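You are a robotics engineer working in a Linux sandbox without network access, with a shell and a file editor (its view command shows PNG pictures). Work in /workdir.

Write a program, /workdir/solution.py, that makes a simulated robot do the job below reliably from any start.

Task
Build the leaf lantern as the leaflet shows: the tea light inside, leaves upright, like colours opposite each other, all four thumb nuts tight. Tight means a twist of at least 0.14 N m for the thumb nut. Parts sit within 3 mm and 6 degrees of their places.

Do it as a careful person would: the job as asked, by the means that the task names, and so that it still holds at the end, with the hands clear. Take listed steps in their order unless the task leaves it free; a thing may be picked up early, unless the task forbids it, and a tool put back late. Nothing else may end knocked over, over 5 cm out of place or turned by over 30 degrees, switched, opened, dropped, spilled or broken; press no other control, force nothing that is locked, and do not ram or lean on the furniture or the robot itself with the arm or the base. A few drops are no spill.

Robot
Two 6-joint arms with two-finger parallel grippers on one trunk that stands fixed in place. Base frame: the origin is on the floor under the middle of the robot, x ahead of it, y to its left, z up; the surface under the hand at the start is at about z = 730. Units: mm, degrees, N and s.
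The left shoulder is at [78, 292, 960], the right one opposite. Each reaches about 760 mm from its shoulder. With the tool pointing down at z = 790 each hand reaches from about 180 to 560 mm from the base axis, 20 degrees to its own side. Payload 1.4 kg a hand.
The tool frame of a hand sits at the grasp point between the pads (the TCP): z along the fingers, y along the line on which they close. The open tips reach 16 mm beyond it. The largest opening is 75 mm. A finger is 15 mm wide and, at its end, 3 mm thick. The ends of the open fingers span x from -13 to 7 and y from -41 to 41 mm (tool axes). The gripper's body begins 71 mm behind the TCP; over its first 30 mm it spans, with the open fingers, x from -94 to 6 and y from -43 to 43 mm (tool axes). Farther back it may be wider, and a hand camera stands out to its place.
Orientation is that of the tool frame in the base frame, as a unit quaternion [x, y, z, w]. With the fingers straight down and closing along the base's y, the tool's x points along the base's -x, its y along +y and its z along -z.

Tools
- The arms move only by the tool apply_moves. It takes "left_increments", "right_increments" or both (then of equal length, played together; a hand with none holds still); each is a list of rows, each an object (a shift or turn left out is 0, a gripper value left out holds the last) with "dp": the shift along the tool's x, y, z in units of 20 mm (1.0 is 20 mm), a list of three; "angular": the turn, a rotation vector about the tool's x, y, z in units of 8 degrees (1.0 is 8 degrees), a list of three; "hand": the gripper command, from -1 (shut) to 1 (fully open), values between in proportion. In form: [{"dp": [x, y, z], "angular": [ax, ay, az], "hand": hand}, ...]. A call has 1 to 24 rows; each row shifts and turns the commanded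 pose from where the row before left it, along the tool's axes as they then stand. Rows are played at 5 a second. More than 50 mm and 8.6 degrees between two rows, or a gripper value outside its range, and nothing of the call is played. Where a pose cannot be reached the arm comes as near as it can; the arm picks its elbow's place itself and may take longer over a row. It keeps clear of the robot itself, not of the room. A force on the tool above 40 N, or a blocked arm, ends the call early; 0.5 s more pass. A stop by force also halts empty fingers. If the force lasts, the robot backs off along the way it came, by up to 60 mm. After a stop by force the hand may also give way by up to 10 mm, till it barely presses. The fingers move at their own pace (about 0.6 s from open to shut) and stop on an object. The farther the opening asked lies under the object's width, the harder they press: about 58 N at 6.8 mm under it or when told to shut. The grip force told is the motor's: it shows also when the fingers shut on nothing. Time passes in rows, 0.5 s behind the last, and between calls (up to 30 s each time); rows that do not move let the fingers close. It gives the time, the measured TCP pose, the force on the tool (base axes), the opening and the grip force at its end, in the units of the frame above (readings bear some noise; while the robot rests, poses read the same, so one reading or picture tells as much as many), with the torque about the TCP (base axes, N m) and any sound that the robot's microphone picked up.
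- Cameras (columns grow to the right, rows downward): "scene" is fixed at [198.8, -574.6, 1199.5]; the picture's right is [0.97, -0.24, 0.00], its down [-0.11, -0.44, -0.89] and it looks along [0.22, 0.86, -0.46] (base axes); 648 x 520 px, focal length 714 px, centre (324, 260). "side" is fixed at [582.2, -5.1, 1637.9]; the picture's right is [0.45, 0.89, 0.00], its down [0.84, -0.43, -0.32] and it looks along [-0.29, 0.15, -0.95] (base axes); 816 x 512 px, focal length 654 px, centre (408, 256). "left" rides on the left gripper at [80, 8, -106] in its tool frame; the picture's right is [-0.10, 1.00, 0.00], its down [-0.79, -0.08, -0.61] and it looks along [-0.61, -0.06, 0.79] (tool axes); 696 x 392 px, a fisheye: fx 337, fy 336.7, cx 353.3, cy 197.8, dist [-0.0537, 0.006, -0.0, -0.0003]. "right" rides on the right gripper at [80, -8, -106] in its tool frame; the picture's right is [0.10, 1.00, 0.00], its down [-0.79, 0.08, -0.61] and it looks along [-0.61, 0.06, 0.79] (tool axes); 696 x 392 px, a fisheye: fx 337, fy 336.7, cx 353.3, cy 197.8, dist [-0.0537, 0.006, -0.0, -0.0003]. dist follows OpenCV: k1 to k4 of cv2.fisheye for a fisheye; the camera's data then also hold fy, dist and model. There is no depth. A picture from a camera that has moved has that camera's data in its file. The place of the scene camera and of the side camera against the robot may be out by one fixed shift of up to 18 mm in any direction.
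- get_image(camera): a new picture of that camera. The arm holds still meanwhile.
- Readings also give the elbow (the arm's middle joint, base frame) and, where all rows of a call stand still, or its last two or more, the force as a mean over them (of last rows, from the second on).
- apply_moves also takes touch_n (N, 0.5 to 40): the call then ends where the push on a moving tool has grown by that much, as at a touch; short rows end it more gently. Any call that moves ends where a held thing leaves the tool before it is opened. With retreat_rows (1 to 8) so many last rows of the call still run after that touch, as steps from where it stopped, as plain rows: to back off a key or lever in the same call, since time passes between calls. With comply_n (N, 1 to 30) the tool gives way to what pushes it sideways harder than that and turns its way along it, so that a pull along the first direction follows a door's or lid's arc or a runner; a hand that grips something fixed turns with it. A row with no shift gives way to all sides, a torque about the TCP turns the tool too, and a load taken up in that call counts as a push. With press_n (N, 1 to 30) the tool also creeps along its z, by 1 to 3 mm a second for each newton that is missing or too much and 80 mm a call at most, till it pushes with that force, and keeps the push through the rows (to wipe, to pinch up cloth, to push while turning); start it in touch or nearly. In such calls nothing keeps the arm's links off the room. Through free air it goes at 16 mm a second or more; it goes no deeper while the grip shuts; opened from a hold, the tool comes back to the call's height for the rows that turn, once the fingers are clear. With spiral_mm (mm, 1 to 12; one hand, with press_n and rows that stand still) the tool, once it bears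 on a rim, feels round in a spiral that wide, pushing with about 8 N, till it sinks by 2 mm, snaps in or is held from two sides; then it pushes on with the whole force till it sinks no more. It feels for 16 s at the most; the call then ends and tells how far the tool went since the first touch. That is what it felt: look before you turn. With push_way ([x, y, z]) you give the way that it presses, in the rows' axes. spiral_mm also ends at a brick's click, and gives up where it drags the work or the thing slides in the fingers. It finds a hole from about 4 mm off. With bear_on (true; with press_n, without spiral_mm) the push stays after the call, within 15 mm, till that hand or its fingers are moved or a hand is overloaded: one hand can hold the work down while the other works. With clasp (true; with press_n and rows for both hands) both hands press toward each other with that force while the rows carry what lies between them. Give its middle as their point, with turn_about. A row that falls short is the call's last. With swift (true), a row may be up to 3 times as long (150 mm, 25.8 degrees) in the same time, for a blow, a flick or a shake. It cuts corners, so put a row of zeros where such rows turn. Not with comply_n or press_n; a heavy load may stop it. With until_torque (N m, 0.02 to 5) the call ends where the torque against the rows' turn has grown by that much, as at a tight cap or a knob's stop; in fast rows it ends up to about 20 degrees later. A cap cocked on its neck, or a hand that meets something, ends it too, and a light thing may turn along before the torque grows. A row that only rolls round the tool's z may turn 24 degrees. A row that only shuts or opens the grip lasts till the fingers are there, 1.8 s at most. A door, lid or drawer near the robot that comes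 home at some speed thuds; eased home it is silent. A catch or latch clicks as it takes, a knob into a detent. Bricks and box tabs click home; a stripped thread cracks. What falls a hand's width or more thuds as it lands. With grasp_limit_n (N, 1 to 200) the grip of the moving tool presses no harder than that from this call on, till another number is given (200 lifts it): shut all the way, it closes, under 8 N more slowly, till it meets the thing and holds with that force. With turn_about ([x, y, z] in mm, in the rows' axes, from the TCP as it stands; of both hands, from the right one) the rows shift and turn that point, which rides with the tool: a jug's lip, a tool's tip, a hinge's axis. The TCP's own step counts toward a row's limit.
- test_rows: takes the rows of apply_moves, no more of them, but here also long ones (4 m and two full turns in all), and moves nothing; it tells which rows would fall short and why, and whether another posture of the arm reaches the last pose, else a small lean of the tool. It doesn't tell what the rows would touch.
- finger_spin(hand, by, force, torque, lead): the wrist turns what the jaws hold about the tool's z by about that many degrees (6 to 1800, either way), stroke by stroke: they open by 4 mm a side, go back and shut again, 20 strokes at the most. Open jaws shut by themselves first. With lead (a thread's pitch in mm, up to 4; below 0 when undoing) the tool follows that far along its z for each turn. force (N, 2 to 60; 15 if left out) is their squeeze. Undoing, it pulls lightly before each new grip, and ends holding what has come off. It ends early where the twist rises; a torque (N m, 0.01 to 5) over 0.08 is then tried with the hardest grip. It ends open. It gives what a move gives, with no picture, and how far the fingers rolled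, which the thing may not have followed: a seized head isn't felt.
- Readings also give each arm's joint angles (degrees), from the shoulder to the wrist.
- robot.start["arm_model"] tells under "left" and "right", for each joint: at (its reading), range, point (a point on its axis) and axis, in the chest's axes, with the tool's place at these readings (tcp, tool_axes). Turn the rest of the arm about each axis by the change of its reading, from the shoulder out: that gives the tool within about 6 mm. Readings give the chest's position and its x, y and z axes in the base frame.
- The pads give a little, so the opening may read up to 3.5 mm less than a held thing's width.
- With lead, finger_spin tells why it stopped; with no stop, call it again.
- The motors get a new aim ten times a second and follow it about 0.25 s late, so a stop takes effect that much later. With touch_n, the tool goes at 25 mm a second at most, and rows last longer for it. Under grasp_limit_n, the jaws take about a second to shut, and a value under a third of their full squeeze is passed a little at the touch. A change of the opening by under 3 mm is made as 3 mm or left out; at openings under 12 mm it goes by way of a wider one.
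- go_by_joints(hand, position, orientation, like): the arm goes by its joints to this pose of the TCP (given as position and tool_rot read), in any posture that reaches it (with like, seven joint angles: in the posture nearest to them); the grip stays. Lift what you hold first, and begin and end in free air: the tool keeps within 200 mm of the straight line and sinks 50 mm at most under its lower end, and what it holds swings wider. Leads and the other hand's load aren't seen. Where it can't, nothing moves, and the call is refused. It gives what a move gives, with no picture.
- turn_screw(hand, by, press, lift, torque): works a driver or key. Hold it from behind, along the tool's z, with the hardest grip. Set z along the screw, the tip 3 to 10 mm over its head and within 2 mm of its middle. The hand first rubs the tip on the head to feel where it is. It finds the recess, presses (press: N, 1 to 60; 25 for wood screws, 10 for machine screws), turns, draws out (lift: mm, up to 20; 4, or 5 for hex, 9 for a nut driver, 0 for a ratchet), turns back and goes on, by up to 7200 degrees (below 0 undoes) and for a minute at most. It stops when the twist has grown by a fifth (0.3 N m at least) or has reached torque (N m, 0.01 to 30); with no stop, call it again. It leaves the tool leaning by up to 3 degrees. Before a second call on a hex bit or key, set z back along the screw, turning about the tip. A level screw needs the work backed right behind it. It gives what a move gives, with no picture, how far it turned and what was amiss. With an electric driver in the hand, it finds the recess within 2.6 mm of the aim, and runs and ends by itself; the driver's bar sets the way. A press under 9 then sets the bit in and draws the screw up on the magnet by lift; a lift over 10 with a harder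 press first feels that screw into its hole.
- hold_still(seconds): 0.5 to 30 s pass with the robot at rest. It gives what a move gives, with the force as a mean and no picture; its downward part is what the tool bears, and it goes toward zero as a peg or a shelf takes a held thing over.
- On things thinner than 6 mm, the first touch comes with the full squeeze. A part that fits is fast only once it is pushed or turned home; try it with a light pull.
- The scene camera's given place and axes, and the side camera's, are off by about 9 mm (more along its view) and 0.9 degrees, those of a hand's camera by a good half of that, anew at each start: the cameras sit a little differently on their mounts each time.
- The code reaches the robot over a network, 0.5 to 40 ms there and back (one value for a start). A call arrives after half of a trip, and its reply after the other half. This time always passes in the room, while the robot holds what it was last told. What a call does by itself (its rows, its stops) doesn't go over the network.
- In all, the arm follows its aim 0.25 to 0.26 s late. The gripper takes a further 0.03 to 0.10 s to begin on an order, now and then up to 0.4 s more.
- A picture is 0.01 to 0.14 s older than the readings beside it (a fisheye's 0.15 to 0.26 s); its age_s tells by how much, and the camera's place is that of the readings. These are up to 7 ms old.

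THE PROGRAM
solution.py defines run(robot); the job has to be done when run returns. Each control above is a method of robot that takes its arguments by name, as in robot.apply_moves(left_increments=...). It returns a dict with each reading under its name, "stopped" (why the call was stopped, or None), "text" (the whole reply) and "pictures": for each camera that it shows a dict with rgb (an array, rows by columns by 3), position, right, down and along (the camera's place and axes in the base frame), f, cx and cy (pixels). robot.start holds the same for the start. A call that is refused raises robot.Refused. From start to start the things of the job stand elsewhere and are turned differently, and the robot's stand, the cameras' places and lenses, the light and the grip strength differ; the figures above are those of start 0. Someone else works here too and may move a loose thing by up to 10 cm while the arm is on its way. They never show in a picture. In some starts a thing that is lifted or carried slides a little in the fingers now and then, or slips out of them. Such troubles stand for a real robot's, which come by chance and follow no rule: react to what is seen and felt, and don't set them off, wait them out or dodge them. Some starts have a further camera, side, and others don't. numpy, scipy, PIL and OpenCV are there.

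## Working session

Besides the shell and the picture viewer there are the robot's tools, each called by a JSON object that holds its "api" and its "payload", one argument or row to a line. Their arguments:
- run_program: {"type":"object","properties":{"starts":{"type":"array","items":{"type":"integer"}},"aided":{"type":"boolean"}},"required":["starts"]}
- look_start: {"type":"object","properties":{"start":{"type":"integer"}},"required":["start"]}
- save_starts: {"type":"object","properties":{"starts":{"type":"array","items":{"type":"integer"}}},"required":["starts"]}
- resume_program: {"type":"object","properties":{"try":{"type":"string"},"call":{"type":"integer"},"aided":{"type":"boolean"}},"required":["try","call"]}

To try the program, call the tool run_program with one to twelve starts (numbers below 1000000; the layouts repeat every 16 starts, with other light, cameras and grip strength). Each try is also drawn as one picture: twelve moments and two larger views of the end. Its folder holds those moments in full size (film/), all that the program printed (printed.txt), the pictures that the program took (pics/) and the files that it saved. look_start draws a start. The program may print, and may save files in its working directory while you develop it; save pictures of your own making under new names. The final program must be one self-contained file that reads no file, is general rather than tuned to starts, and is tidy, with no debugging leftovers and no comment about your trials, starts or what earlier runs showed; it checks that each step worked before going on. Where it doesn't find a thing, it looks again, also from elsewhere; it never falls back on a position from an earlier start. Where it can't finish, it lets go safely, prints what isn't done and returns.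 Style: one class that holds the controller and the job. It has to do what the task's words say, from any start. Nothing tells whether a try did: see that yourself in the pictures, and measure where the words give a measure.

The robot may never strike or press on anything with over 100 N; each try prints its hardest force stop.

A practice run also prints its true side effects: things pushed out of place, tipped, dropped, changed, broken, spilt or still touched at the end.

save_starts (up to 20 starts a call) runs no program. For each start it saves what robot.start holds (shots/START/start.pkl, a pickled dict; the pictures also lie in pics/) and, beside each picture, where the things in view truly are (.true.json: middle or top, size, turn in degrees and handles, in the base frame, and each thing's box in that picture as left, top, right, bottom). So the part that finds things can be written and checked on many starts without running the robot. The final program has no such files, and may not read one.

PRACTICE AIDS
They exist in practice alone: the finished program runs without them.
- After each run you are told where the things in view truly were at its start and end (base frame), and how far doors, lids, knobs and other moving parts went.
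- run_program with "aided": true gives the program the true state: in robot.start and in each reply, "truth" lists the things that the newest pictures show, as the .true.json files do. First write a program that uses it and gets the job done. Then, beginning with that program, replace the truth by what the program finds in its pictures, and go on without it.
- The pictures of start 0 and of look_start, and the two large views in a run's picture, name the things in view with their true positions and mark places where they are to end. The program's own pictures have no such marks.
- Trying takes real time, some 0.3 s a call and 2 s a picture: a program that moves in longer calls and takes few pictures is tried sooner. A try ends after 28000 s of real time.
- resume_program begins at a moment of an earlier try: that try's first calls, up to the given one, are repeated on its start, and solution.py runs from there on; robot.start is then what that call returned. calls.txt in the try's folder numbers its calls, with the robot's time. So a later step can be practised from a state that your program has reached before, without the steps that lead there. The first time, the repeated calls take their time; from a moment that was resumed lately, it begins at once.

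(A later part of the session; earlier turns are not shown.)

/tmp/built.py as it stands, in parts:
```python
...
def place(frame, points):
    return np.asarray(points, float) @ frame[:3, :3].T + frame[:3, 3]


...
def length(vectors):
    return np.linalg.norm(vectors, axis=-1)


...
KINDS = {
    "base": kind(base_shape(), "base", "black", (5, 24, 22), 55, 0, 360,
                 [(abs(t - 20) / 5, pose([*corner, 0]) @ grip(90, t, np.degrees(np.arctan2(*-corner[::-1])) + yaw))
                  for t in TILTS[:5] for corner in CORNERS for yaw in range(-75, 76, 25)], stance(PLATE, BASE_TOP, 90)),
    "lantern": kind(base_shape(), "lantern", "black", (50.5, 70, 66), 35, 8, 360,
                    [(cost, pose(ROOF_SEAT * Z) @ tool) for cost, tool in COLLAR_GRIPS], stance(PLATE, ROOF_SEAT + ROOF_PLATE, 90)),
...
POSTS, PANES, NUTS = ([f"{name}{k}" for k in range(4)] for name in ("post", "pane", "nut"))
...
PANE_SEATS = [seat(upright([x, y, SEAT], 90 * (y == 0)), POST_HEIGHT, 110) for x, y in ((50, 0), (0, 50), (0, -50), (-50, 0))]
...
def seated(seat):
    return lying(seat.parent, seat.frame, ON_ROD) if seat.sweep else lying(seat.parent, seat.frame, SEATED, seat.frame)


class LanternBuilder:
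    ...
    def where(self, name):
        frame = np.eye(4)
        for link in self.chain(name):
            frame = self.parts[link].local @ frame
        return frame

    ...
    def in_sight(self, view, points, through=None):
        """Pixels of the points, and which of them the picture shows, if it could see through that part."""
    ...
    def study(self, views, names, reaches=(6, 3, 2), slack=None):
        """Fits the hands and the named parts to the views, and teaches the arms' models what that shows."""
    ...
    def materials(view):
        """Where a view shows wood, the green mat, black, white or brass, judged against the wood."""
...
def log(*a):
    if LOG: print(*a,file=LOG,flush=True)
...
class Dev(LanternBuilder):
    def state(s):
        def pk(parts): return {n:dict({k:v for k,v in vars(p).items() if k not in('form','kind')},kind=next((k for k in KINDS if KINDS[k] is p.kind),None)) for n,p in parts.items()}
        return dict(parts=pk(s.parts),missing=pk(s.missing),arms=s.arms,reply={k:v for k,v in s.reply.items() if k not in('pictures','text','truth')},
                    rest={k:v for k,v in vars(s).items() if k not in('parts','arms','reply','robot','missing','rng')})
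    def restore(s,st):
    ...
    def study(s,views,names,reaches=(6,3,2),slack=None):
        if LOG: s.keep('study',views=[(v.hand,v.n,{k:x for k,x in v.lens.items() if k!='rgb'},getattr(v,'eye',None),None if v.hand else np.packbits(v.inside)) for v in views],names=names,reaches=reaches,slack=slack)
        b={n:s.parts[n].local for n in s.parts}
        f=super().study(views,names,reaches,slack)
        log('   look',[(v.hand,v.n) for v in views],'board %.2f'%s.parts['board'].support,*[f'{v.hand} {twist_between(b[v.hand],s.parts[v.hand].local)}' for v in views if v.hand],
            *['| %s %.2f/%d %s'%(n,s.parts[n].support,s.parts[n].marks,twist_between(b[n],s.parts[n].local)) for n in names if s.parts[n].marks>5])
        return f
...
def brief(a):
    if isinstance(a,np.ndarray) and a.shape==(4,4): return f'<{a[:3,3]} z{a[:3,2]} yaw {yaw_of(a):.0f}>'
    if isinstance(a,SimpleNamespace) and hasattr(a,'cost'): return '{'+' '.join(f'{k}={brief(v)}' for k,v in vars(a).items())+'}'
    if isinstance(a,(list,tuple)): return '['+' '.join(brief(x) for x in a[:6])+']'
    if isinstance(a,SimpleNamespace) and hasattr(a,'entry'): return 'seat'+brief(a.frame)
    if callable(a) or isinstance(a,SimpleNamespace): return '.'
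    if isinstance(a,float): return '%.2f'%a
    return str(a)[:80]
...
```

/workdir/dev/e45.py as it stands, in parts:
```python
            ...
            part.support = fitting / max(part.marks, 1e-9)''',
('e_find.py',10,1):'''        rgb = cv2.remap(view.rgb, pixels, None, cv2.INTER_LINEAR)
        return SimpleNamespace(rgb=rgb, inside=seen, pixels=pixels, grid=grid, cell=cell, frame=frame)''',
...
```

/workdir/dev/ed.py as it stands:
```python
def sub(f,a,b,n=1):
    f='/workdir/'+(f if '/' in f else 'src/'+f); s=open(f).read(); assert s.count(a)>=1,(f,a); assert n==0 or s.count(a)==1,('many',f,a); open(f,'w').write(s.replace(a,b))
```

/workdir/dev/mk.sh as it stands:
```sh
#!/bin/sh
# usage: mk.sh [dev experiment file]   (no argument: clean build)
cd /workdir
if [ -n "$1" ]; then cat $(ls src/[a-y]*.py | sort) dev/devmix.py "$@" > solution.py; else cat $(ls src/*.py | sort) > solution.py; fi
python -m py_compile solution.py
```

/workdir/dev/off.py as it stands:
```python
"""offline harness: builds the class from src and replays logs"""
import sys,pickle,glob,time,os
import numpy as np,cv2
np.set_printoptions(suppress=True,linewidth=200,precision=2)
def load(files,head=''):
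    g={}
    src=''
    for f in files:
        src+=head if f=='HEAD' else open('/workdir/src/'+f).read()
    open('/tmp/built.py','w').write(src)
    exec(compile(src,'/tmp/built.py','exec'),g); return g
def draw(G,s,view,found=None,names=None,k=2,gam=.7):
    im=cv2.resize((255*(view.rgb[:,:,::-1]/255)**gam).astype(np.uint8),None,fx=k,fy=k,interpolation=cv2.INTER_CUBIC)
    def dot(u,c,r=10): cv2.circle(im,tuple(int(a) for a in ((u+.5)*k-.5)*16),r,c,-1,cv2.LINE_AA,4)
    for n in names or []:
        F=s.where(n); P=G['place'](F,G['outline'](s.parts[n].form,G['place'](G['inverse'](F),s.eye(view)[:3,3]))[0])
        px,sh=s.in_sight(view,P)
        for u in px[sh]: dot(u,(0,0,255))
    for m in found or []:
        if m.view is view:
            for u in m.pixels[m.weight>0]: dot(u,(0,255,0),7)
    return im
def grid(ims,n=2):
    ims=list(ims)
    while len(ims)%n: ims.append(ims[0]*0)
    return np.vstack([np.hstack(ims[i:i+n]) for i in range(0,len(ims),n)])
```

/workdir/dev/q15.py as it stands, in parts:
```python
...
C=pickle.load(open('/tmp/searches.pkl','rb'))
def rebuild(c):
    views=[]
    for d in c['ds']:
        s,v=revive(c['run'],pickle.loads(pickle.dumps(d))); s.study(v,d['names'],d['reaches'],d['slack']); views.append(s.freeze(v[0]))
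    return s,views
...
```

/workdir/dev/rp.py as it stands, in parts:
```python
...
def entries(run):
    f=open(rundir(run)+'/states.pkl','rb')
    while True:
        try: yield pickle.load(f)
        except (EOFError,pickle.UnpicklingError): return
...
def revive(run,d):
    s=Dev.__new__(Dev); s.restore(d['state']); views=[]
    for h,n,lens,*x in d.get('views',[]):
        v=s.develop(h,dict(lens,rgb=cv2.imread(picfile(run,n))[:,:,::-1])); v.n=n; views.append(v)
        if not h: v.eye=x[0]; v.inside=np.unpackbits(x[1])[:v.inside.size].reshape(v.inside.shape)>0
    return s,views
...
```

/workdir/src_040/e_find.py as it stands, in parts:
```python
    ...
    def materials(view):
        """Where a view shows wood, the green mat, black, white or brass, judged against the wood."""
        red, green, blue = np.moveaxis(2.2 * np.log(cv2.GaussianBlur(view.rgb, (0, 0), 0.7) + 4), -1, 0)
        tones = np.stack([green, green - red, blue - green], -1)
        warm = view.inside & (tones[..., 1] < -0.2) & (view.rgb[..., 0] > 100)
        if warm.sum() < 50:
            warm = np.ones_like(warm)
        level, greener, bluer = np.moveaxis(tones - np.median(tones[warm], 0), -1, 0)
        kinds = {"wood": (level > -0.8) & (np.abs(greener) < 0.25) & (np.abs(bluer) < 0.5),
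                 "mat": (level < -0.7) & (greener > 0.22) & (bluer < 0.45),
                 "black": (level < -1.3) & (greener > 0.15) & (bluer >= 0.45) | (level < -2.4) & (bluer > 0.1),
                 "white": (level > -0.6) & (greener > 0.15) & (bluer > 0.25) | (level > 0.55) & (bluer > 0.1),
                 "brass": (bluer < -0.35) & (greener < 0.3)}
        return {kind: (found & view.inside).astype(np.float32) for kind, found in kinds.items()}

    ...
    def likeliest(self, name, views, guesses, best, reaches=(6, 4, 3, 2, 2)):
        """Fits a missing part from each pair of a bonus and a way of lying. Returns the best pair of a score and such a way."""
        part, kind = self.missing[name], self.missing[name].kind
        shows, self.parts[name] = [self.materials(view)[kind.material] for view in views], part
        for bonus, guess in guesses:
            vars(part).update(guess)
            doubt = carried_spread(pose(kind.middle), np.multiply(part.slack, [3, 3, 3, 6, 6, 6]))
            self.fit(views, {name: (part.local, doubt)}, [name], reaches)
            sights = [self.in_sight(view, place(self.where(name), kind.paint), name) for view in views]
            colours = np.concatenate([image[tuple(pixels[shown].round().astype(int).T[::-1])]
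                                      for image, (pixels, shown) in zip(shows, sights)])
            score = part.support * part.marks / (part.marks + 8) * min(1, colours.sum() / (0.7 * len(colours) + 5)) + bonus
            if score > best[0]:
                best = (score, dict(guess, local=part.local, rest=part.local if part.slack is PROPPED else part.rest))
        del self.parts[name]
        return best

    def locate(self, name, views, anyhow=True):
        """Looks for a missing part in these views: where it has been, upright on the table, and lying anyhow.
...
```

View /workdir/v/a612.png

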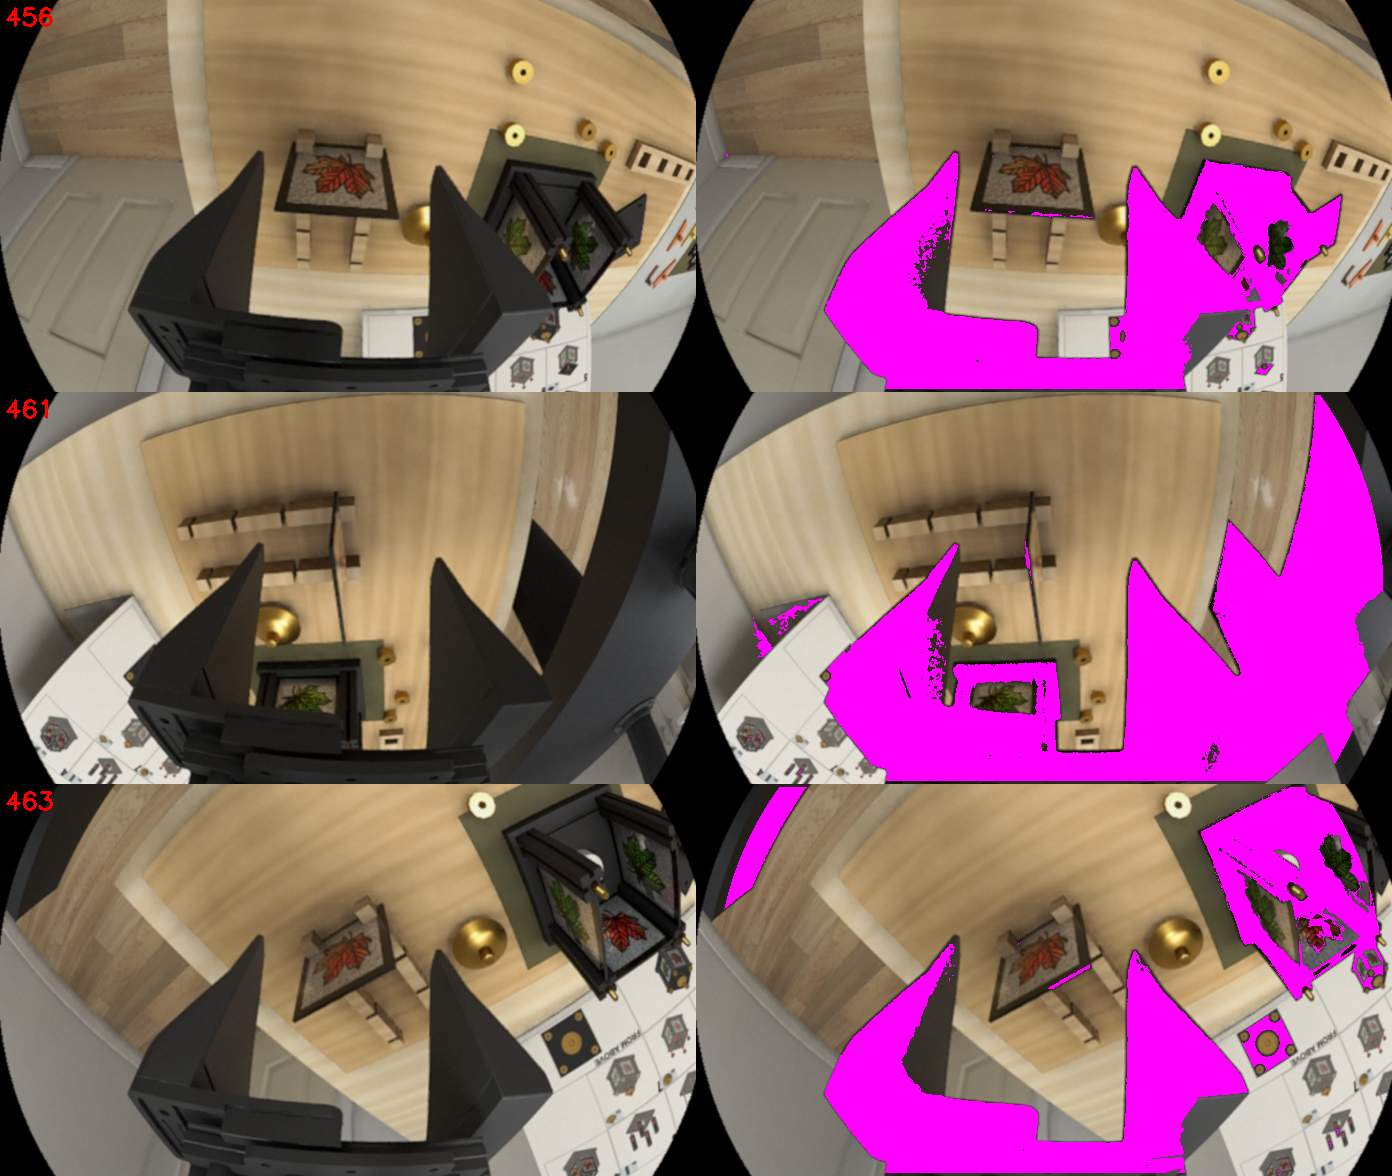

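```bash
cd /workdir; grep -l "the pane" runs/0*/printed.txt | while read f; do echo "$f: $(grep -o '\(\*drop \)\?\[![0-9]* the pane[^]]*\][^;]*;' $f | head -4 | cut -c1-170 | tr '\n' ' ')"; done | cut -c1-420; echo; echo natural slips; cat runs/0[23]*/printed.txt | grep -o '\(\*drop \)\?\[![0-9]* the [a-z ]* slipped' | sed 's/\[![0-9]* //' | sort | uniq -c; cat dev/q15.py; cat src/c_class.py | sed -n 1,140p
```

```text
runs/020_start12/printed.txt: 
runs/021_start21/printed.txt: 
runs/027_start12/printed.txt: 
runs/027_start47/printed.txt: 
runs/028_start21/printed.txt: 
runs/028_start60/printed.txt: 
runs/029_start5/printed.txt: 
runs/032_start12/printed.txt: 
runs/032_start59/printed.txt: 
runs/032_start60/printed.txt: 
runs/032_start63/printed.txt: 
runs/033_start71/printed.txt: [!432 the pane has not stayed as it was put] pane1 444; 
runs/033_start73/printed.txt: [!766 the pane has not stayed as it was put] pane3 777; 
runs/033_start74/printed.txt: 
runs/033_start76/printed.txt: [!589 the pane has not stayed as it was put] pane3 601; 
runs/034_start92/printed.txt: 
runs/035_start111/printed.txt: [!618 the pane slipped out of the fingers] @pane3 133,-237,49 L4 pane3 690; 
runs/040_start612/printed.txt: 

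natural slips
     15 *drop the dome slipped
     60 *drop the post slipped
      6 *drop the roof slipped
     11 *drop the tea light slipped
     59 *drop the thumb nut slipped
      3 the dome slipped
      1 the lantern slipped
      3 the pane slipped
      4 the post slipped
      1 the roof slipped
     14 the thumb nut slipped
from rp import *
import time
C=pickle.load(open('/tmp/searches.pkl','rb'))
def rebuild(c):
    views=[]
    for d in c['ds']:
        s,v=revive(c['run'],pickle.loads(pickle.dumps(d))); s.study(v,d['names'],d['reaches'],d['slack']); views.append(s.freeze(v[0]))
    return s,views
if __name__=='__main__':
  for c in C:
    if c['run']!='037_start339' or c['looks'][0]!=759: continue
    s,views=rebuild(c); name=c['name']; f=s.fit
    def fit(v,p,n,r):
        b=s.parts[name].local; o=f(v,p,n,r); P=s.parts[name]; print(place(b,P.kind.middle).round(1),'L%.0f'%lean_of(b),b[:3,2].round(2),'->',place(P.local,P.kind.middle).round(1),P.local[:3,2].round(2),'%.2f %d'%(P.support,P.marks)); return o
    s.fit=fit; print(s.locate(name,views))


# An arm is off by: fixed offsets of its joints, their play and sag at the present posture, the
# place of the robot against the board, and the place of the fingers on the wrist.
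ARM_DOUBT = np.array([0.3, 0.5, 0.5, 2.5, 2.0, 3.0, 0.12, 0.04, 0.07, 0.13, 0.13, 0.1,
                      25, 25, 4, 0.5, 0.7, 4, 0.8, 0.8, 0.8, 0.2, 0.2, 0.2])
SAG_DOUBT = np.r_[np.zeros(7), 0.25, 0.25, 0.25, 0.25, np.zeros(13)]  # more of it under the whole lantern
PLAY_RANGE = np.array([0.5, 25, 25, 25, 25, 25])     # joint travel over which the play is forgotten
LOOK_DOUBT = np.array([0.2, 0.2, 0.2, 0.04, 0.04, 0.04])
IN_GRIP = np.array([0.6, 0.3, 0.6, 0.4, 1.5, 0.6])   # how a thing can move between the pads
SEATED = np.array([0.4, 0.4, 0.4, 0.3, 0.3, 0.8])    # how a part can move in its seat
ON_ROD = np.array([0.25, 0.25, 0.4, 0.05, 0.05, 0.01])  # how a nut can move on its rod
FLAT = np.array([1.0, 1.0, 0.02, 0.01, 0.01, 1.0])   # how a thing that lies flat can move
TIPPED = np.array([1.0, 1.0, 0.3, 0.3, 0.3, 1.0])    # and one that lies across an edge
PROPPED = np.array([1.0, 1.0, 1.0, 1.5, 1.5, 1.5])   # and one that leans on something
FULL_SQUEEZE, PINCH = 200, 26               # in N
NUT_SQUEEZE = 50                            # under this, the fingers slip on a nut before its thread is harmed
TIGHT = 0.27                                # twist for the nuts in N m, with a margin for the friction in the joints
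FREE_TURNS = 5.5                            # turns that a nut surely runs before it meets the roof
RELAYING = 35                               # what it costs, in a plan, that a fallen part cannot be stood up at once
TRIES = 8

# Poses of the left hand, as position, heading and tilt in the robot's frame; the right one mirrors them.
REST = ((290, 420, 970), 0, 0)
VANTAGES = (((400, 280, 940), 0, 5), ((420, 100, 940), 0, 10), ((350, 30, 940), 5, 8), ((310, 150, 950), -10, 12),
            ((260, 150, 950), -90, -10), ((440, 180, 940), -75, 10), ((420, 360, 950), -80, 0),
            ((270, 330, 950), -90, -10), ((250, 20, 945), -80, 0), ((340, 110, 930), -35, 20),
            ((300, 150, 950), 70, 0), ((300, 330, 950), 0, -5))


def mirrored(hand, position, yaw, tilt):
    return pointing(np.multiply(position, [1, SIDE[hand], 1]), SIDE[hand] * yaw, tilt)


def lying(parent, local, slack, rest=None):
    """How a part lies: on what, in which pose, how freely, and about which pose it stays if it does."""
    return {"parent": parent, "local": local, "slack": slack, "rest": rest}


def swayed(frame, *leans):
    """The frame, leaning by these angles to either side."""
    return [nudged(frame, [0, 0, 0, side * lean, 0, 0]) for lean in leans for side in (-1, 1)]


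def seated(seat):
    return lying(seat.parent, seat.frame, ON_ROD) if seat.sweep else lying(seat.parent, seat.frame, SEATED, seat.frame)


class LanternBuilder:
    """The controller of both arms, and the job."""

    class Trouble(Exception):
        """A step did not work."""

    def __init__(self, robot):
        self.robot, self.reply = robot, robot.start
        self.parts, self.arms, self.missing = {}, {}, {}
        self.site, self.red, self.handled = pose(MAT), set(), None
        self.twists, self.turned, self.barred = {name: [] for name in NUTS}, dict.fromkeys(NUTS, 0.0), []
        for hand in HANDS:
            reading = self.reading(hand)
            self.arms[hand] = SimpleNamespace(
                aim=reading, angles=joints_of(hand, reading)[0], opening=None, offsets=np.zeros(6), play=np.zeros(6),
                stand=np.eye(4), tool=np.eye(4), spread=np.diag(ARM_DOUBT ** 2), mount=None, load=None, held_width=0.0, release=0.0,
                watching=False, laden=False)
            self.add(hand, None, reading)
        self.note(robot.start)

    # ------------------------------------------------------------------------ where the hands truly are

    def reading(self, hand):
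        return pose(self.reply[hand + "_position"], Rotation.from_quat(self.reply[hand + "_tool_rot"]).as_matrix())

    def width(self, hand):
        return self.reply[hand + "_grip_width"]

    def true_pose(self, hand, reading, change=np.zeros(24)):
        """Where the tool is, over the board, when it reads like this."""
        arm = self.arms[hand]
        angles = joints_of(hand, reading)[0]
        bent = inverse(tool_of(hand, angles)) @ tool_of(hand, angles + arm.offsets + arm.play + change[:6] + change[6:12])
        return nudged(np.eye(4), change[12:18]) @ arm.stand @ reading @ bent @ nudged(arm.tool, change[18:])

    def reading_for(self, hand, goal, rounds=3):
        reading = inverse(self.arms[hand].stand) @ goal
        for _ in range(rounds):
            reading = reading @ inverse(self.true_pose(hand, reading)) @ goal
        return reading

    def sensitivity(self, hand):
        reading = self.reading(hand)
        here = self.true_pose(hand, reading)
        return np.array([twist_between(here, self.true_pose(hand, reading, 0.01 * change)) for change in np.eye(24)]).T / 0.01

    def expected(self, hand):
        effect = self.sensitivity(hand)
        return self.true_pose(hand, self.reading(hand)), effect @ self.arms[hand].spread @ effect.T + np.diag(LOOK_DOUBT ** 2)

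    def learn(self, hand, mean, spread):
        """Kalman update of the arm's errors with the pose that a look has given the hand."""
        arm, seen = self.arms[hand], self.parts[hand]
        gain = arm.spread @ self.sensitivity(hand).T @ np.linalg.inv(spread)
        change = gain @ twist_between(mean, seen.local)
        arm.spread = arm.spread - gain @ (spread - seen.spread) @ gain.T
        arm.offsets, arm.play = arm.offsets + change[:6], arm.play + change[6:12]
        arm.stand, arm.tool = nudged(np.eye(4), change[12:18]) @ arm.stand, nudged(arm.tool, change[18:])

    def note(self, reply):
        """Takes in the readings of a reply."""
        self.reply = reply
        for hand, arm in self.arms.items():
            angles = joints_of(hand, self.reading(hand))[0]
            kept, laden = np.ones(24), arm.load == "base"
            kept[6:12] = np.exp(-np.maximum(np.abs(angles - arm.angles) - 0.05, 0) / PLAY_RANGE) * (laden == arm.laden)
            arm.angles, arm.play, arm.laden = angles, arm.play * kept[6:12], laden
            arm.spread = arm.spread * np.outer(kept, kept) + np.diag((1 - kept ** 2) * (ARM_DOUBT + laden * SAG_DOUBT) ** 2)
            self.parts[hand].local = self.true_pose(hand, self.reading(hand))
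            if arm.opening is None or abs(arm.opening - self.width(hand)) > 0.4:
                arm.opening = self.width(hand)
                self.parts[hand].form = gripper_shape(arm.opening)

    # ------------------------------------------------------------------------ moving

    def run_rows(self, hand, aims, opening=None, rest=1, pace=35.0, swing=8.0, **options):
        """Leads the commanded pose through these poses."""
        arm = self.arms[hand]
        steps, last = [], arm.aim
        for aim in aims:
            twist = twist_between(last, aim)
            count = int(max(length(twist[:3]) / pace, length(twist[3:]) / swing)) + 1
            steps += [between(last, aim, (k + 1) / count) for k in range(count)]
            last = aim
        steps += [last] * rest
        while steps:
            batch, steps = steps[:24], steps[24:]
            twists = [twist_between(a, b) for a, b in zip([arm.aim] + batch, batch)]
            rows = [{"dp": (twist[:3] / 20).round(6).tolist(), "angular": (twist[3:] / 8).round(6).tolist()} for twist in twists]
            if opening is not None:
                rows[0]["hand"] = float(np.clip(opening / 37.5 - 1, -1, 1))
            self.note(self.robot.apply_moves(**{hand + "_increments": rows}, **options))
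```

```bash
cd /workdir; sh dev/mk.sh; for r in 027_start12 027_start47; do grep -o '.\{60\}the pane.\{140\}' runs/$r/printed.txt | head -2; done; cat > dev/q23.py <<'EOF'
from rp import *
from multiprocessing import Pool
def tones(view):
    red, green, blue = np.moveaxis(2.2 * np.log(cv2.GaussianBlur(view.rgb, (0, 0), 0.7) + 4), -1, 0)
    t = np.stack([green, green - red, blue - green], -1)
    warm = view.inside & (t[..., 1] < -0.2) & (view.rgb[..., 0] > 100)
    return t - np.median(t[warm], 0)
def one(run):
    for d in entries(run):
        if d['tag']=='study' and len(d['views'])>=8:
            s,views=revive(run,d); s.study(views,d['names'],d['reaches'],d['slack']); out=[]
            for n in PANES:
                T=[];B=[]
                for v in views:
                    px,sh=s.in_sight(v,place(s.where(n),KINDS['pane'].paint),n); ij=tuple(px[sh].round().astype(int).T[::-1])
                    T.append(tones(v)[ij]); B.append(s.materials(v)['black'][ij])
                T=np.vstack(T); B=np.concatenate(B)
                out.append('%.2f/%.2f/%.2f/%.2f s%.2f'%(B.mean(),*[(T[:,0]<x).mean() for x in (-1.0,-1.5,-2)],s.parts[n].support))
            return run+' '+' | '.join(out)
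runs=[os.path.basename(r) for r in sorted(glob.glob('/workdir/runs/03[68]_start*'))]
with Pool(2) as p:
    for t in p.imap(one,runs): print(t,flush=True)
EOF
cd dev; timeout 500 python q23.py
```

```text
ost1 337; post0 385; pane0 427; pane1 489; pane2 528; [!538 the pane slipped out of the fingers] [!593 the pane is nowhere to be seen] [!647 the pane is nowhere to be seen] [!701 the pane is nowhere to be see
ere to be seen] [!809 the pane is nowhere to be seen] [!863 the pane is nowhere to be seen] [!917 the pane is nowhere to be seen] The lantern is not finished: the panes and all after that are not done, becaus
ost2 270; post1 315; post0 358; pane1 405; pane0 470; [!480 the pane slipped out of the fingers] [!535 the pane is nowhere to be seen] [!589 the pane is nowhere to be seen] [!643 the pane is nowhere to be see
ere to be seen] [!751 the pane is nowhere to be seen] [!805 the pane is nowhere to be seen] [!859 the pane is nowhere to be seen] The lantern is not finished: the panes and all after that are not done, becaus
036_start300 0.09/0.93/0.86/0.74 s0.95 | 0.31/0.98/0.93/0.89 s0.93 | 0.39/0.98/0.94/0.90 s0.93 | 0.34/0.98/0.96/0.91 s0.98
036_start301 0.11/0.86/0.67/0.53 s0.96 | 0.20/0.93/0.80/0.62 s0.93 | 0.27/0.92/0.81/0.70 s0.93 | 0.30/0.96/0.86/0.78 s0.97
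036_start302 0.07/0.74/0.58/0.41 s0.87 | 0.10/0.82/0.63/0.47 s0.90 | 0.17/0.93/0.80/0.66 s0.92 | 0.17/0.88/0.78/0.67 s0.94
036_start303 0.15/0.92/0.85/0.75 s0.95 | 0.38/0.98/0.95/0.89 s0.93 | 0.36/0.98/0.94/0.90 s0.93 | 0.35/1.00/0.97/0.95 s0.98
036_start305 0.14/0.91/0.77/0.61 s0.94 | 0.26/0.92/0.79/0.70 s0.94 | 0.36/0.96/0.89/0.81 s0.93 | 0.34/0.95/0.91/0.83 s0.97
036_start307 0.06/0.79/0.62/0.52 s0.91 | 0.21/0.88/0.77/0.63 s0.91 | 0.22/0.92/0.80/0.73 s0.88 | 0.26/0.91/0.84/0.75 s0.95
036_start309 0.13/0.89/0.76/0.70 s0.94 | 0.33/0.91/0.81/0.72 s0.90 | 0.43/0.95/0.90/0.79 s0.90 | 0.32/0.95/0.94/0.85 s0.96
036_start310 0.07/0.88/0.74/0.60 s0.90 | 0.09/0.83/0.74/0.57 s0.90 | 0.12/0.96/0.88/0.71 s0.90 | 0.11/0.93/0.88/0.81 s0.94
036_start312 0.10/0.89/0.80/0.69 s0.93 | 0.25/0.94/0.83/0.78 s0.90 | 0.31/0.94/0.87/0.81 s0.92 | 0.37/1.00/0.97/0.93 s0.94
036_start313 0.06/0.79/0.68/0.52 s0.93 | 0.22/0.94/0.86/0.69 s0.93 | 0.22/0.89/0.81/0.69 s0.91 | 0.25/0.92/0.88/0.76 s0.95
036_start314 0.11/0.88/0.76/0.59 s0.94 | 0.30/0.92/0.83/0.74 s0.90 | 0.33/0.94/0.90/0.81 s0.88 | 0.40/0.99/0.95/0.92 s0.98
036_start315 0.14/0.93/0.82/0.72 s0.95 | 0.37/0.98/0.95/0.88 s0.94 | 0.42/0.99/0.95/0.89 s0.93 | 0.49/0.99/0.96/0.91 s0.97
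038_start400 0.03/0.73/0.54/0.29 s0.89 | 0.10/0.78/0.65/0.51 s0.91 | 0.16/0.86/0.74/0.60 s0.94 | 0.17/0.86/0.78/0.66 s0.94
038_start401 0.16/0.88/0.77/0.56 s0.95 | 0.31/0.90/0.77/0.69 s0.94 | 0.38/0.92/0.86/0.77 s0.94 | 0.37/0.93/0.89/0.77 s0.99
038_start403 0.10/0.76/0.57/0.46 s0.93 | 0.23/0.88/0.74/0.59 s0.93 | 0.28/0.90/0.75/0.63 s0.88 | 0.27/0.90/0.80/0.68 s0.96
038_start404 0.10/0.79/0.62/0.49 s0.95 | 0.24/0.91/0.77/0.59 s0.94 | 0.30/0.92/0.81/0.70 s0.92 | 0.33/0.94/0.86/0.76 s0.96
038_start405 0.17/0.94/0.84/0.77 s0.95 | 0.44/0.95/0.92/0.79 s0.92 | 0.49/0.97/0.94/0.87 s0.89 | 0.42/0.97/0.94/0.90 s0.97
038_start406 0.10/0.88/0.77/0.61 s0.93 | 0.12/0.85/0.74/0.59 s0.97 | 0.14/0.94/0.85/0.70 s0.96 | 0.18/0.93/0.87/0.78 s0.97
038_start408 0.07/0.87/0.75/0.63 s0.91 | 0.25/0.91/0.80/0.68 s0.90 | 0.31/0.92/0.87/0.78 s0.91 | 0.31/0.98/0.91/0.85 s0.95
038_start409 0.04/0.83/0.67/0.47 s0.94 | 0.18/0.94/0.85/0.68 s0.93 | 0.24/0.88/0.82/0.69 s0.91 | 0.23/0.92/0.84/0.74 s0.95
038_start410 0.07/0.88/0.77/0.61 s0.92 | 0.21/0.92/0.85/0.72 s0.91 | 0.27/0.95/0.90/0.83 s0.88 | 0.26/0.98/0.96/0.94 s0.98
038_start411 0.14/0.94/0.88/0.78 s0.97 | 0.34/0.98/0.95/0.88 s0.94 | 0.39/0.99/0.97/0.94 s0.94 | 0.43/1.00/0.98/0.93 s0.97
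038_start412 0.13/0.87/0.78/0.62 s0.95 | 0.41/0.96/0.91/0.80 s0.95 | 0.46/0.98/0.94/0.84 s0.92 | 0.48/0.97/0.95/0.87 s0.98
038_start414 0.07/0.74/0.55/0.45 s0.88 | 0.14/0.82/0.64/0.50 s0.92 | 0.23/0.94/0.83/0.69 s0.92 | 0.24/0.88/0.82/0.70 s0.95
```

```bash
cd /workdir; python - <<'EOF'
import cv2,numpy as np
a=[cv2.imread(f'runs/{r}/film.png')[600:] for r in ('027_start12','027_start47')]
cv2.imwrite('v/a.png',np.vstack(a))
EOF
grep -n "pane3\|pane" runs/035_start111/log.txt | sed -n '/TROUBLE/,+12p' | cut -c1-260 | head -30; sed -n 140,273p src/c_class.py
```

```text
991:!! TROUBLE 618 the pane slipped out of the fingers
996:>> install [pane0 pane1 pane2 pane3] seat<[-50.   0.  11.] z[0. 0. 1.] yaw 90>
997:>> search pane3
1010:<< locate pane3 False 13.1s
1023:<< locate pane3 True 18.3s
1024:** FOUND pane3 <[ 129.58 -237.31    0.27] z[0.06 0.   1.  ] yaw 90> None 0.24
1025:<< offset pane0 [50. 50. -0.] 0.0s
1026:<< offset pane1 [100.  -0.  -0.] 0.0s
1027:<< offset pane2 [ 50.03 -49.77   0.29] 0.0s
1028:>> fetch [pane3] seat<[-50.   0.  11.] z[0. 0. 1.] yaw 90>
1029:<< plan pane3 {cost=31.66 name=pane3 hand=right grip=<[ -2.26   4.59 106.95] z[ 0.17 -0.35 -0.92] yaw -176> end=<[-135.97   -1.25   11.64] z[-0.01 -0.    1.  ] yaw 106> goal=<[-138.75   -4.37  119.01] z[-0.03  0.17 -0.98] yaw -74>} 0.1s
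1033:>> pick right pane3 <[ -2.26   4.59 106.95] z[ 0.17 -0.35 -0.92] yaw -176>
1036:   look [('right', 638)] board 0.98 right [-3.11  1.19  0.82 -0.27 -0.25 -0.1 ] | pane3 0.99/100 [ 1.5  -0.06 -0.25  0.14 -0.02  0.14] | base 0.89/64 [ 0.21  0.4  -0.04 -0.    0.09 -0.24] | post0 1.00/6 [ 0.04 -0.11  0.    0.09  0.03 -0.03] | pane0 1.00/9
            self.note(self.robot.apply_moves(**{hand + "_increments": rows}, **options))
            fell_short = any("out of reach" in key for key in self.reply)
            arm.aim = self.reading(hand) if fell_short or self.reply["stopped"] else batch[-1]
            self.check_load(hand)
            if fell_short and aims or self.reply["stopped"]:
                self.bar(hand, self.true_pose(hand, last), f"did not get there: {self.reply['stopped'] or 'out of reach'}")

    def bar(self, hand, goal, reason):
        """Gives up on a pose; later plans keep away from it."""
        self.barred.append((hand, goal))
        raise self.Trouble(f"the {hand} hand {reason}")

    def check_load(self, hand):
        name = self.arms[hand].load
        if name and (self.width(hand) < self.arms[hand].held_width - 1.4 or "left the tool" in (self.reply["stopped"] or "")):
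            self.arms[hand].load = None
            self.lose(name, "slipped out of the fingers")

    def go(self, hand, goal, **options):
        self.run_rows(hand, [self.reading_for(hand, goal)], **options)

    def set_opening(self, hand, opening, **options):
        self.run_rows(hand, [], opening, **options)

    def correct(self, hand, goal, gain=1.0, **options):
        """A short move from where the hand truly is, which keeps the lead of the command over the tool."""
        here = self.where(hand)
        if length((goal - here)[:2, 3]) > 65:
            self.bar(hand, goal, "is far from its work")
        step = inverse(self.reading_for(hand, here)) @ self.reading_for(hand, between(here, goal, gain))
        self.run_rows(hand, [self.arms[hand].aim @ step], **options)

    # ------------------------------------------------------------------------ keeping clear

    def skyline(self, margin, without=(), floor=TABLE, extra=()):
        """Height of what stands around, grown sideways by the margin, as a function of points."""
        bodies = [np.c_[rectangle(*BOARD), np.zeros(4)], np.c_[rectangle(95, 95, *MAT[:2]), np.ones(4)], *extra]
        for name, part in self.parts.items():
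            if not set(self.chain(name)) & {*HANDS, *without}:
                bodies += [place(self.where(name), body.points) for body in part.form.solids]
        heights, corner = np.full((901, 1301), TABLE, np.float32), np.array([500, 650])
        for points in sorted(bodies, key=lambda points: points[:, 2].max()):
            hull = cv2.convexHull((16 * (points[:, :2] + corner)[:, ::-1]).astype(np.int32))
            cv2.fillConvexPoly(heights, hull, points[:, 2].max(), shift=4)
        heights = np.maximum(cv2.dilate(heights, cv2.getStructuringElement(cv2.MORPH_ELLIPSE, (2 * margin + 1,) * 2)), floor)

        def height(points):
            cells = np.clip((points[..., :2] + corner + 0.5).astype(int), 0, [900, 1300])
            return heights[cells[..., 0], cells[..., 1]]
        return height

    def bulk(self, hand, opening):
        """Points all over the hand and its load, in the tool frame."""
        loads = [place(inverse(self.where(hand)) @ self.where(name), part.kind.skin)
                 for name, part in self.parts.items() if hand in list(self.chain(name))[1:]]
        return np.vstack([gripper_skin(round(opening)), *loads])

    @staticmethod
    def headroom(bulk, goals, skyline):
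        return min((points[:, 2] - skyline(points)).min() for points in (place(goal, bulk) for goal in goals))

    def reach(self, hand, goals):
        """About how many mm the hardest of these poses lies within the arm's reach."""
        return min(joints_of(hand, self.reading_for(hand, goal, 1))[1] for goal in goals)

    def clear_height(self, hand, goal, opening, *without):
        """How far above this pose the hand is well clear of everything, or else at the end of its reach."""
        skyline = self.skyline(10, without, floor=28)
        bulk = with_motor(self.bulk(hand, opening), joints_of(hand, self.reading_for(hand, goal, 1))[0][5])
        for height in range(0, 160, 5):
            raised = shifted(goal, height * Z)
            if self.headroom(bulk, [raised], skyline) > 10 or self.reach(hand, [shifted(raised, 5 * Z)]) < 3:
                break
        return height

    def gaps(self, hand, goals, others, openings=(75, 75)):
        """Distances between the arms, with this hand at each of the goals and the other one at each of the others."""
        mine = np.array([self.balls(hand, goal, openings[0]) for goal in goals])[:, None, :, None]
        theirs = np.array([self.balls(OTHER[hand], goal, openings[1]) for goal in others])[:, None]
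        return np.array([(length(balls[..., :3] - theirs[..., :3]) - balls[..., 3] - theirs[..., 3]).min((1, 2)) for balls in mine])

    def balls(self, hand, goal, opening):
        balls = arm_balls(hand, self.reading_for(hand, goal, 1), opening)
        balls[:, :3] = place(self.arms[hand].stand, balls[:, :3])
        return np.vstack([balls, np.r_[place(goal, 25 * Z), 85]]) if self.arms[hand].load else balls

    def park(self, hand):
        rest = mirrored(hand, *REST)
        if length(twist_between(rest, self.arms[hand].aim)) > 20:
            self.travel(hand, self.true_pose(hand, rest), clearance=12, yielding=True)

    def crowded(self, hand, goals, opening, clearance):
        return self.gaps(hand, goals, [self.where(OTHER[hand])], (opening, self.width(OTHER[hand]))).min() < clearance

    def make_room(self, hand, goals, opening=75):
        if self.crowded(hand, goals, opening, 28):
            self.park(OTHER[hand])

    def travel(self, hand, goal, opening=None, clearance=28, yielding=False):
        """Takes the hand from one pose in free air to another, on an arc over whatever is in between.

        If the other hand would be passed with less than that clearance, it gives way first, unless this one is doing so."""
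        if length(twist_between(goal, self.where(hand))) < 12 and (opening is None or abs(opening - self.width(hand)) < 2):
            return
        aim, self.arms[hand].watching = self.reading_for(hand, goal), False
        start, end = joints_of(hand, self.arms[hand].aim)[0], joints_of(hand, aim)[0]
        span = self.width(hand) if opening is None else opening
        bulk, tight, wide = self.bulk(hand, span), self.skyline(1), self.skyline(10, floor=28)
        best = (np.inf, None)
        for rise, angles in arcs(hand, start, end):
            if rise >= best[0]:
                break
            rolls, path = angles[:, 5], [tool_of(hand, step) for step in angles]
            poses = [self.true_pose(hand, step) for step in path]
            points = np.array([place(step, with_motor(bulk, roll)) for step, roll in zip(poses, rolls)])
            cost = rise + 2 * np.clip(12 - (points[..., 2] - wide(points)).min(1), 0, 25).sum()
            if cost < best[0] and (points[..., 2] > tight(points)).all() and not any(meets_robot(step, span) for step in path[2:]):
                crowded = self.crowded(hand, poses[3::2], span, clearance)
                best = min(best, (cost + 60 * crowded, path, crowded), key=lambda option: option[0])
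        if best[1] is None:
            self.bar(hand, goal, "finds no free way")
        if best[2] and not yielding:
            self.park(OTHER[hand])
        aims, last = [], self.arms[hand].aim
        for step, following in zip(best[1], best[1][1:]):
            twist = twist_between(last, following)
            if length(twist[:3]) > 30 or length(twist[3:]) > 7.5:
                aims.append(step)
                last = step
        self.run_rows(hand, aims + [aim], opening)
        if length(twist_between(aim, self.reading(hand))[:3]) > 7:
            self.arms[hand].aim = self.reading(hand)
            if self.reply[hand + "_force"][2] > 9:
                self.bar(hand, goal, "has come down on something")
```

View /workdir/v/a.png

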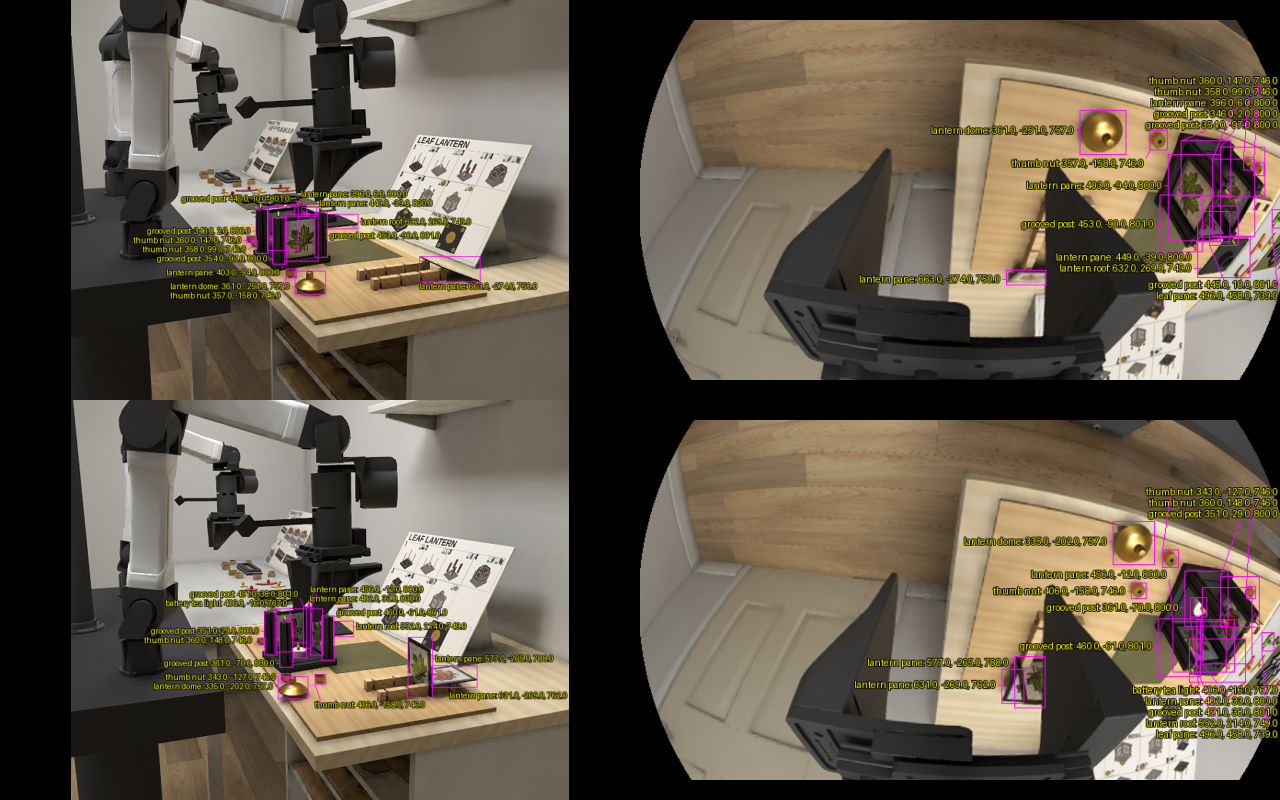

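```bash
cd /workdir/dev; python - <<'EOF'
from ed import sub
sub('e_find.py','''"""Where a view shows wood, the green mat, black, white or brass, judged against the wood."""''','''"""Where a view shows wood, the green mat, anything dark, black, white or brass, judged against the wood."""''')
sub('e_find.py','''                 "black": (level''','''                 "dark": level < -1.2,
                 "black": (level''')
sub('e_find.py','''Returns the best pair of a score and such a way."""
        part, kind = self.missing[name], self.missing[name].kind
        shows, self.parts[name] = [self.materials(view)[kind.material] for view in views], part
''','''Returns the best pair of a score and such a way.

        The frame of an upright pane mirrors the wood, so it only has to look dark."""
        part, kind = self.missing[name], self.missing[name].kind
        shows, self.parts[name] = [self.materials(view)["dark" if name in PANES else kind.material] for view in views], part
''')
EOF
cat > q24.py <<'EOF'
from q15 import *
from multiprocessing import Pool
def trial(s,views,name,haunts=None):
    s=pickle.loads(pickle.dumps(s.state())),s
    t=Dev.__new__(Dev); t.restore(s[0]); true=t.where(name)
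    t.missing[name]=t.parts.pop(name)
    if haunts is not None: t.missing[name].haunts=haunts
    sc=[]; f=t.likeliest
    def lk(*a):
        r=f(*a); sc.append(r[0]); return r
    t.likeliest=lk; t.fallen=lambda *a:[]; t.lying_posts=lambda *a:[]
    ok=t.locate(name,views)
    return '%s %.2f%s'%(name,sc[0],' off%.0f'%length((t.where(name)-true)[:3,3]) if ok else ' NONE')
def survey(run):
    for d in entries(run):
        if d['tag']=='study' and len(d['views'])>=8:
            s,views=revive(run,d); s.study(views,d['names'],d['reaches'],d['slack'])
            return run+' '+' | '.join(trial(s,views[-7:-3] if n in PANES else views[3:7],n) for n in PANES+POSTS)
def later(c):
    s,views=rebuild(c); out=[]
    for n in PANES:
        if n in s.parts and s.parts[n].parent=='base':
            H=s.parts[n].haunts
            out.append(trial(s,views,n)+' / rack only '+trial(s,views,n,[h for h in H if not h['parent']])[6:])
        elif n in s.parts and not s.parts[n].parent:
            out.append(trial(s,views,n)+' / seats only '+trial(s,views,n,[seated(x) for x in PANE_SEATS])[6:])
    return c['run']+' '+c['name']+' '+' | '.join(out)
def real(c):
    s,views=rebuild(c); n=c['name']; sc=[]; f=s.likeliest
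    def lk(*a):
        r=f(*a); sc.append(round(r[0],2)); return r
    s.likeliest=lk; ok=s.locate(n,views)
    return 'REAL %s %s %s %s %s'%(c['run'],n,sc,ok and brief(s.parts[n].local),ok and s.parts[n].parent)
runs=[os.path.basename(r) for r in sorted(glob.glob('/workdir/runs/03[68]_start*'))][::2]
with Pool(2) as p:
    for t in p.imap(survey,runs): print(t,flush=True)
    for t in p.imap(real,[c for c in C if c['name'] in PANES]): print(t,flush=True)
    for t in p.imap(later,C[::6]): print(t,flush=True)
EOF
timeout 560 python q24.py 2>&1 | cut -c1-260
```

```text
036_start300 pane0 1.07 off0 | pane1 1.02 off0 | pane2 1.01 off1 | pane3 1.05 off0 | post0 0.79 off0 | post1 0.73 off0 | post2 0.45 NONE | post3 0.46 off1
036_start302 pane0 0.87 off0 | pane1 1.03 off0 | pane2 1.07 off0 | pane3 1.09 off1 | post0 0.62 off1 | post1 0.68 off0 | post2 0.60 off1 | post3 0.86 off1
036_start305 pane0 1.06 off0 | pane1 1.03 off0 | pane2 1.04 off0 | pane3 1.08 off0 | post0 0.88 off0 | post1 0.60 off2 | post2 0.78 off1 | post3 0.92 off0
036_start309 pane0 1.04 off0 | pane1 1.01 off1 | pane2 0.94 off4 | pane3 1.06 off1 | post0 0.71 off0 | post1 0.64 off0 | post2 0.91 off0 | post3 0.90 off0
036_start312 pane0 1.07 off0 | pane1 1.03 off1 | pane2 0.98 off1 | pane3 1.07 off1 | post0 0.74 off0 | post1 0.73 off0 | post2 0.62 off0 | post3 0.57 off1
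036_start314 pane0 1.07 off0 | pane1 0.99 off0 | pane2 1.02 off0 | pane3 1.05 off1 | post0 0.80 off0 | post1 0.97 off1 | post2 0.95 off2 | post3 0.79 off0
038_start400 pane0 0.88 off0 | pane1 0.91 off0 | pane2 1.04 off0 | pane3 1.09 off0 | post0 1.01 off1 | post1 0.85 off1 | post2 0.98 off0 | post3 0.45 NONE
038_start403 pane0 0.98 off0 | pane1 1.05 off0 | pane2 1.01 off0 | pane3 1.07 off1 | post0 1.04 off0 | post1 1.00 off0 | post2 1.01 off0 | post3 1.02 off1
038_start405 pane0 1.04 off0 | pane1 1.03 off1 | pane2 0.91 off1 | pane3 0.99 off0 | post0 0.81 off0 | post1 0.77 off0 | post2 0.93 off0 | post3 1.01 off0
038_start408 pane0 1.06 off0 | pane1 1.02 off1 | pane2 0.98 off0 | pane3 1.06 off1 | post0 0.65 off0 | post1 0.71 off0 | post2 0.63 off0 | post3 0.54 off1
038_start410 pane0 1.08 off0 | pane1 1.02 off0 | pane2 0.99 off0 | pane3 1.05 off1 | post0 0.89 off0 | post1 0.69 off2 | post2 0.93 off2 | post3 0.99 off1
038_start412 pane0 1.07 off0 | pane1 1.05 off0 | pane2 1.01 off1 | pane3 1.04 off3 | post0 0.87 off0 | post1 0.67 off0 | post2 0.45 NONE | post3 0.45 NONE
035_start100 dome pane0 1.00 off1 / rack only 0.45 NONE | pane1 0.45 NONE / rack only 0.45 NONE | pane2 0.91 off1 / rack only 0.45 NONE | pane3 0.45 NONE / rack only 0.45 NONE
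035_start104 nut3 pane0 0.96 off1 / rack only 0.45 NONE | pane1 0.92 off0 / rack only 0.45 NONE | pane2 0.98 off1 / rack only 0.45 NONE | pane3 0.99 off1 / rack only 0.45 NONE
035_start109 dome pane0 0.90 off1 / rack only 0.45 NONE | pane1 0.77 off1 / rack only 0.45 NONE | pane2 0.45 NONE / rack only 0.45 NONE | pane3 0.45 NONE / rack only 0.45 NONE
035_start113 nut3 pane0 1.01 off0 / seats only 0.70 off249 | pane1 0.92 off1 / seats only 0.70 off273 | pane2 0.94 off1 / seats only 0.70 off301 | pane3 1.01 off1 / seats only 0.70 off332
035_start114 nut3 pane0 0.45 NONE / rack only 0.45 NONE | pane1 0.99 off2 / rack only 0.45 NONE | pane2 0.90 off1 / rack only 0.45 NONE | pane3 0.45 NONE / rack only 0.45 NONE
035_start114 dome pane0 0.45 NONE / rack only 0.45 NONE | pane1 0.93 off1 / rack only 0.45 NONE | pane2 0.61 off1 / rack only 0.45 NONE | pane3 0.45 NONE / rack only 0.45 NONE
035_start117 dome pane0 0.96 off0 / seats only 0.83 off217 | pane1 0.88 off1 / seats only 0.83 off246 | pane2 0.97 off1 / seats only 0.83 off280 | pane3 1.04 off1 / seats only 0.83 off317
036_start302 nut3 pane0 0.45 NONE / rack only 0.45 NONE | pane1 0.89 off0 / rack only 0.45 NONE | pane2 0.45 NONE / rack only 0.45 NONE | pane3 1.06 off1 / rack only 0.45 NONE
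036_start307 nut2 pane0 0.45 NONE / rack only 0.45 NONE | pane1 0.84 off0 / rack only 0.45 NONE | pane2 0.89 off1 / rack only 0.45 NONE | pane3 1.05 off1 / rack only 0.45 NONE
036_start307 nut2 pane0 0.45 NONE / rack only 0.45 NONE | pane1 0.84 off0 / rack only 0.45 NONE | pane2 0.98 off1 / rack only 0.45 NONE | pane3 1.04 off1 / rack only 0.45 NONE
037_start321 nut0 pane0 0.45 NONE / rack only 0.45 NONE | pane1 1.05 off1 / rack only 0.45 NONE | pane2 0.75 off1 / rack only 0.45 NONE | pane3 0.65 off1 / rack only 0.45 NONE
037_start325 nut2 pane0 0.45 NONE / rack only 0.45 NONE | pane1 1.03 off1 / rack only 0.45 NONE | pane2 0.87 off1 / rack only 0.45 NONE | pane3 1.01 off1 / rack only 0.45 NONE
037_start325 nut3 pane0 0.45 NONE / rack only 0.45 NONE | pane1 0.45 NONE / rack only 0.45 NONE | pane2 0.45 NONE / rack only 0.45 NONE | pane3 0.85 off2 / rack only 0.45 NONE
037_start327 dome pane0 0.45 NONE / rack only 0.45 NONE | pane1 0.45 NONE / rack only 0.45 NONE | pane2 0.45 NONE / rack only 0.45 NONE | pane3 1.00 off0 / rack only 0.45 NONE
037_start330 nut3 pane0 0.45 NONE / rack only 0.45 NONE | pane1 0.86 off1 / rack only 0.45 NONE | pane2 0.90 off1 / rack only 0.45 NONE | pane3 0.45 NONE / rack only 0.45 NONE
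037_start330 nut3 pane0 0.45 NONE / rack only 0.45 NONE | pane1 0.97 off1 / rack only 0.45 NONE | pane2 0.45 NONE / rack only 0.45 NONE | pane3 0.45 NONE / rack only 0.45 NONE
037_start331 nut0 pane0 0.95 off1 / rack only 0.45 NONE | pane1 0.45 NONE / rack only 0.45 NONE | pane2 0.45 NONE / rack only 0.45 NONE | pane3 0.84 off1 / rack only 0.45 NONE
037_start339 nut2 pane0 0.45 NONE / rack only 0.45 NONE | pane1 1.05 off0 / rack only 0.45 NONE | pane2 0.45 NONE / rack only 0.45 NONE | pane3 0.87 off0 / rack only 0.45 NONE
037_start339 nut1 pane0 0.45 NONE / rack only 0.45 NONE | pane1 1.05 off1 / rack only 0.45 NONE | pane2 0.45 NONE / rack only 0.45 NONE | pane3 0.72 off1 / rack only 0.45 NONE
038_start404 dome pane0 0.45 NONE / rack only 0.45 NONE | pane1 0.90 off1 / rack only 0.45 NONE | pane2 0.92 off2 / rack only 0.45 NONE | pane3 0.45 NONE / rack only 0.45 NONE
```

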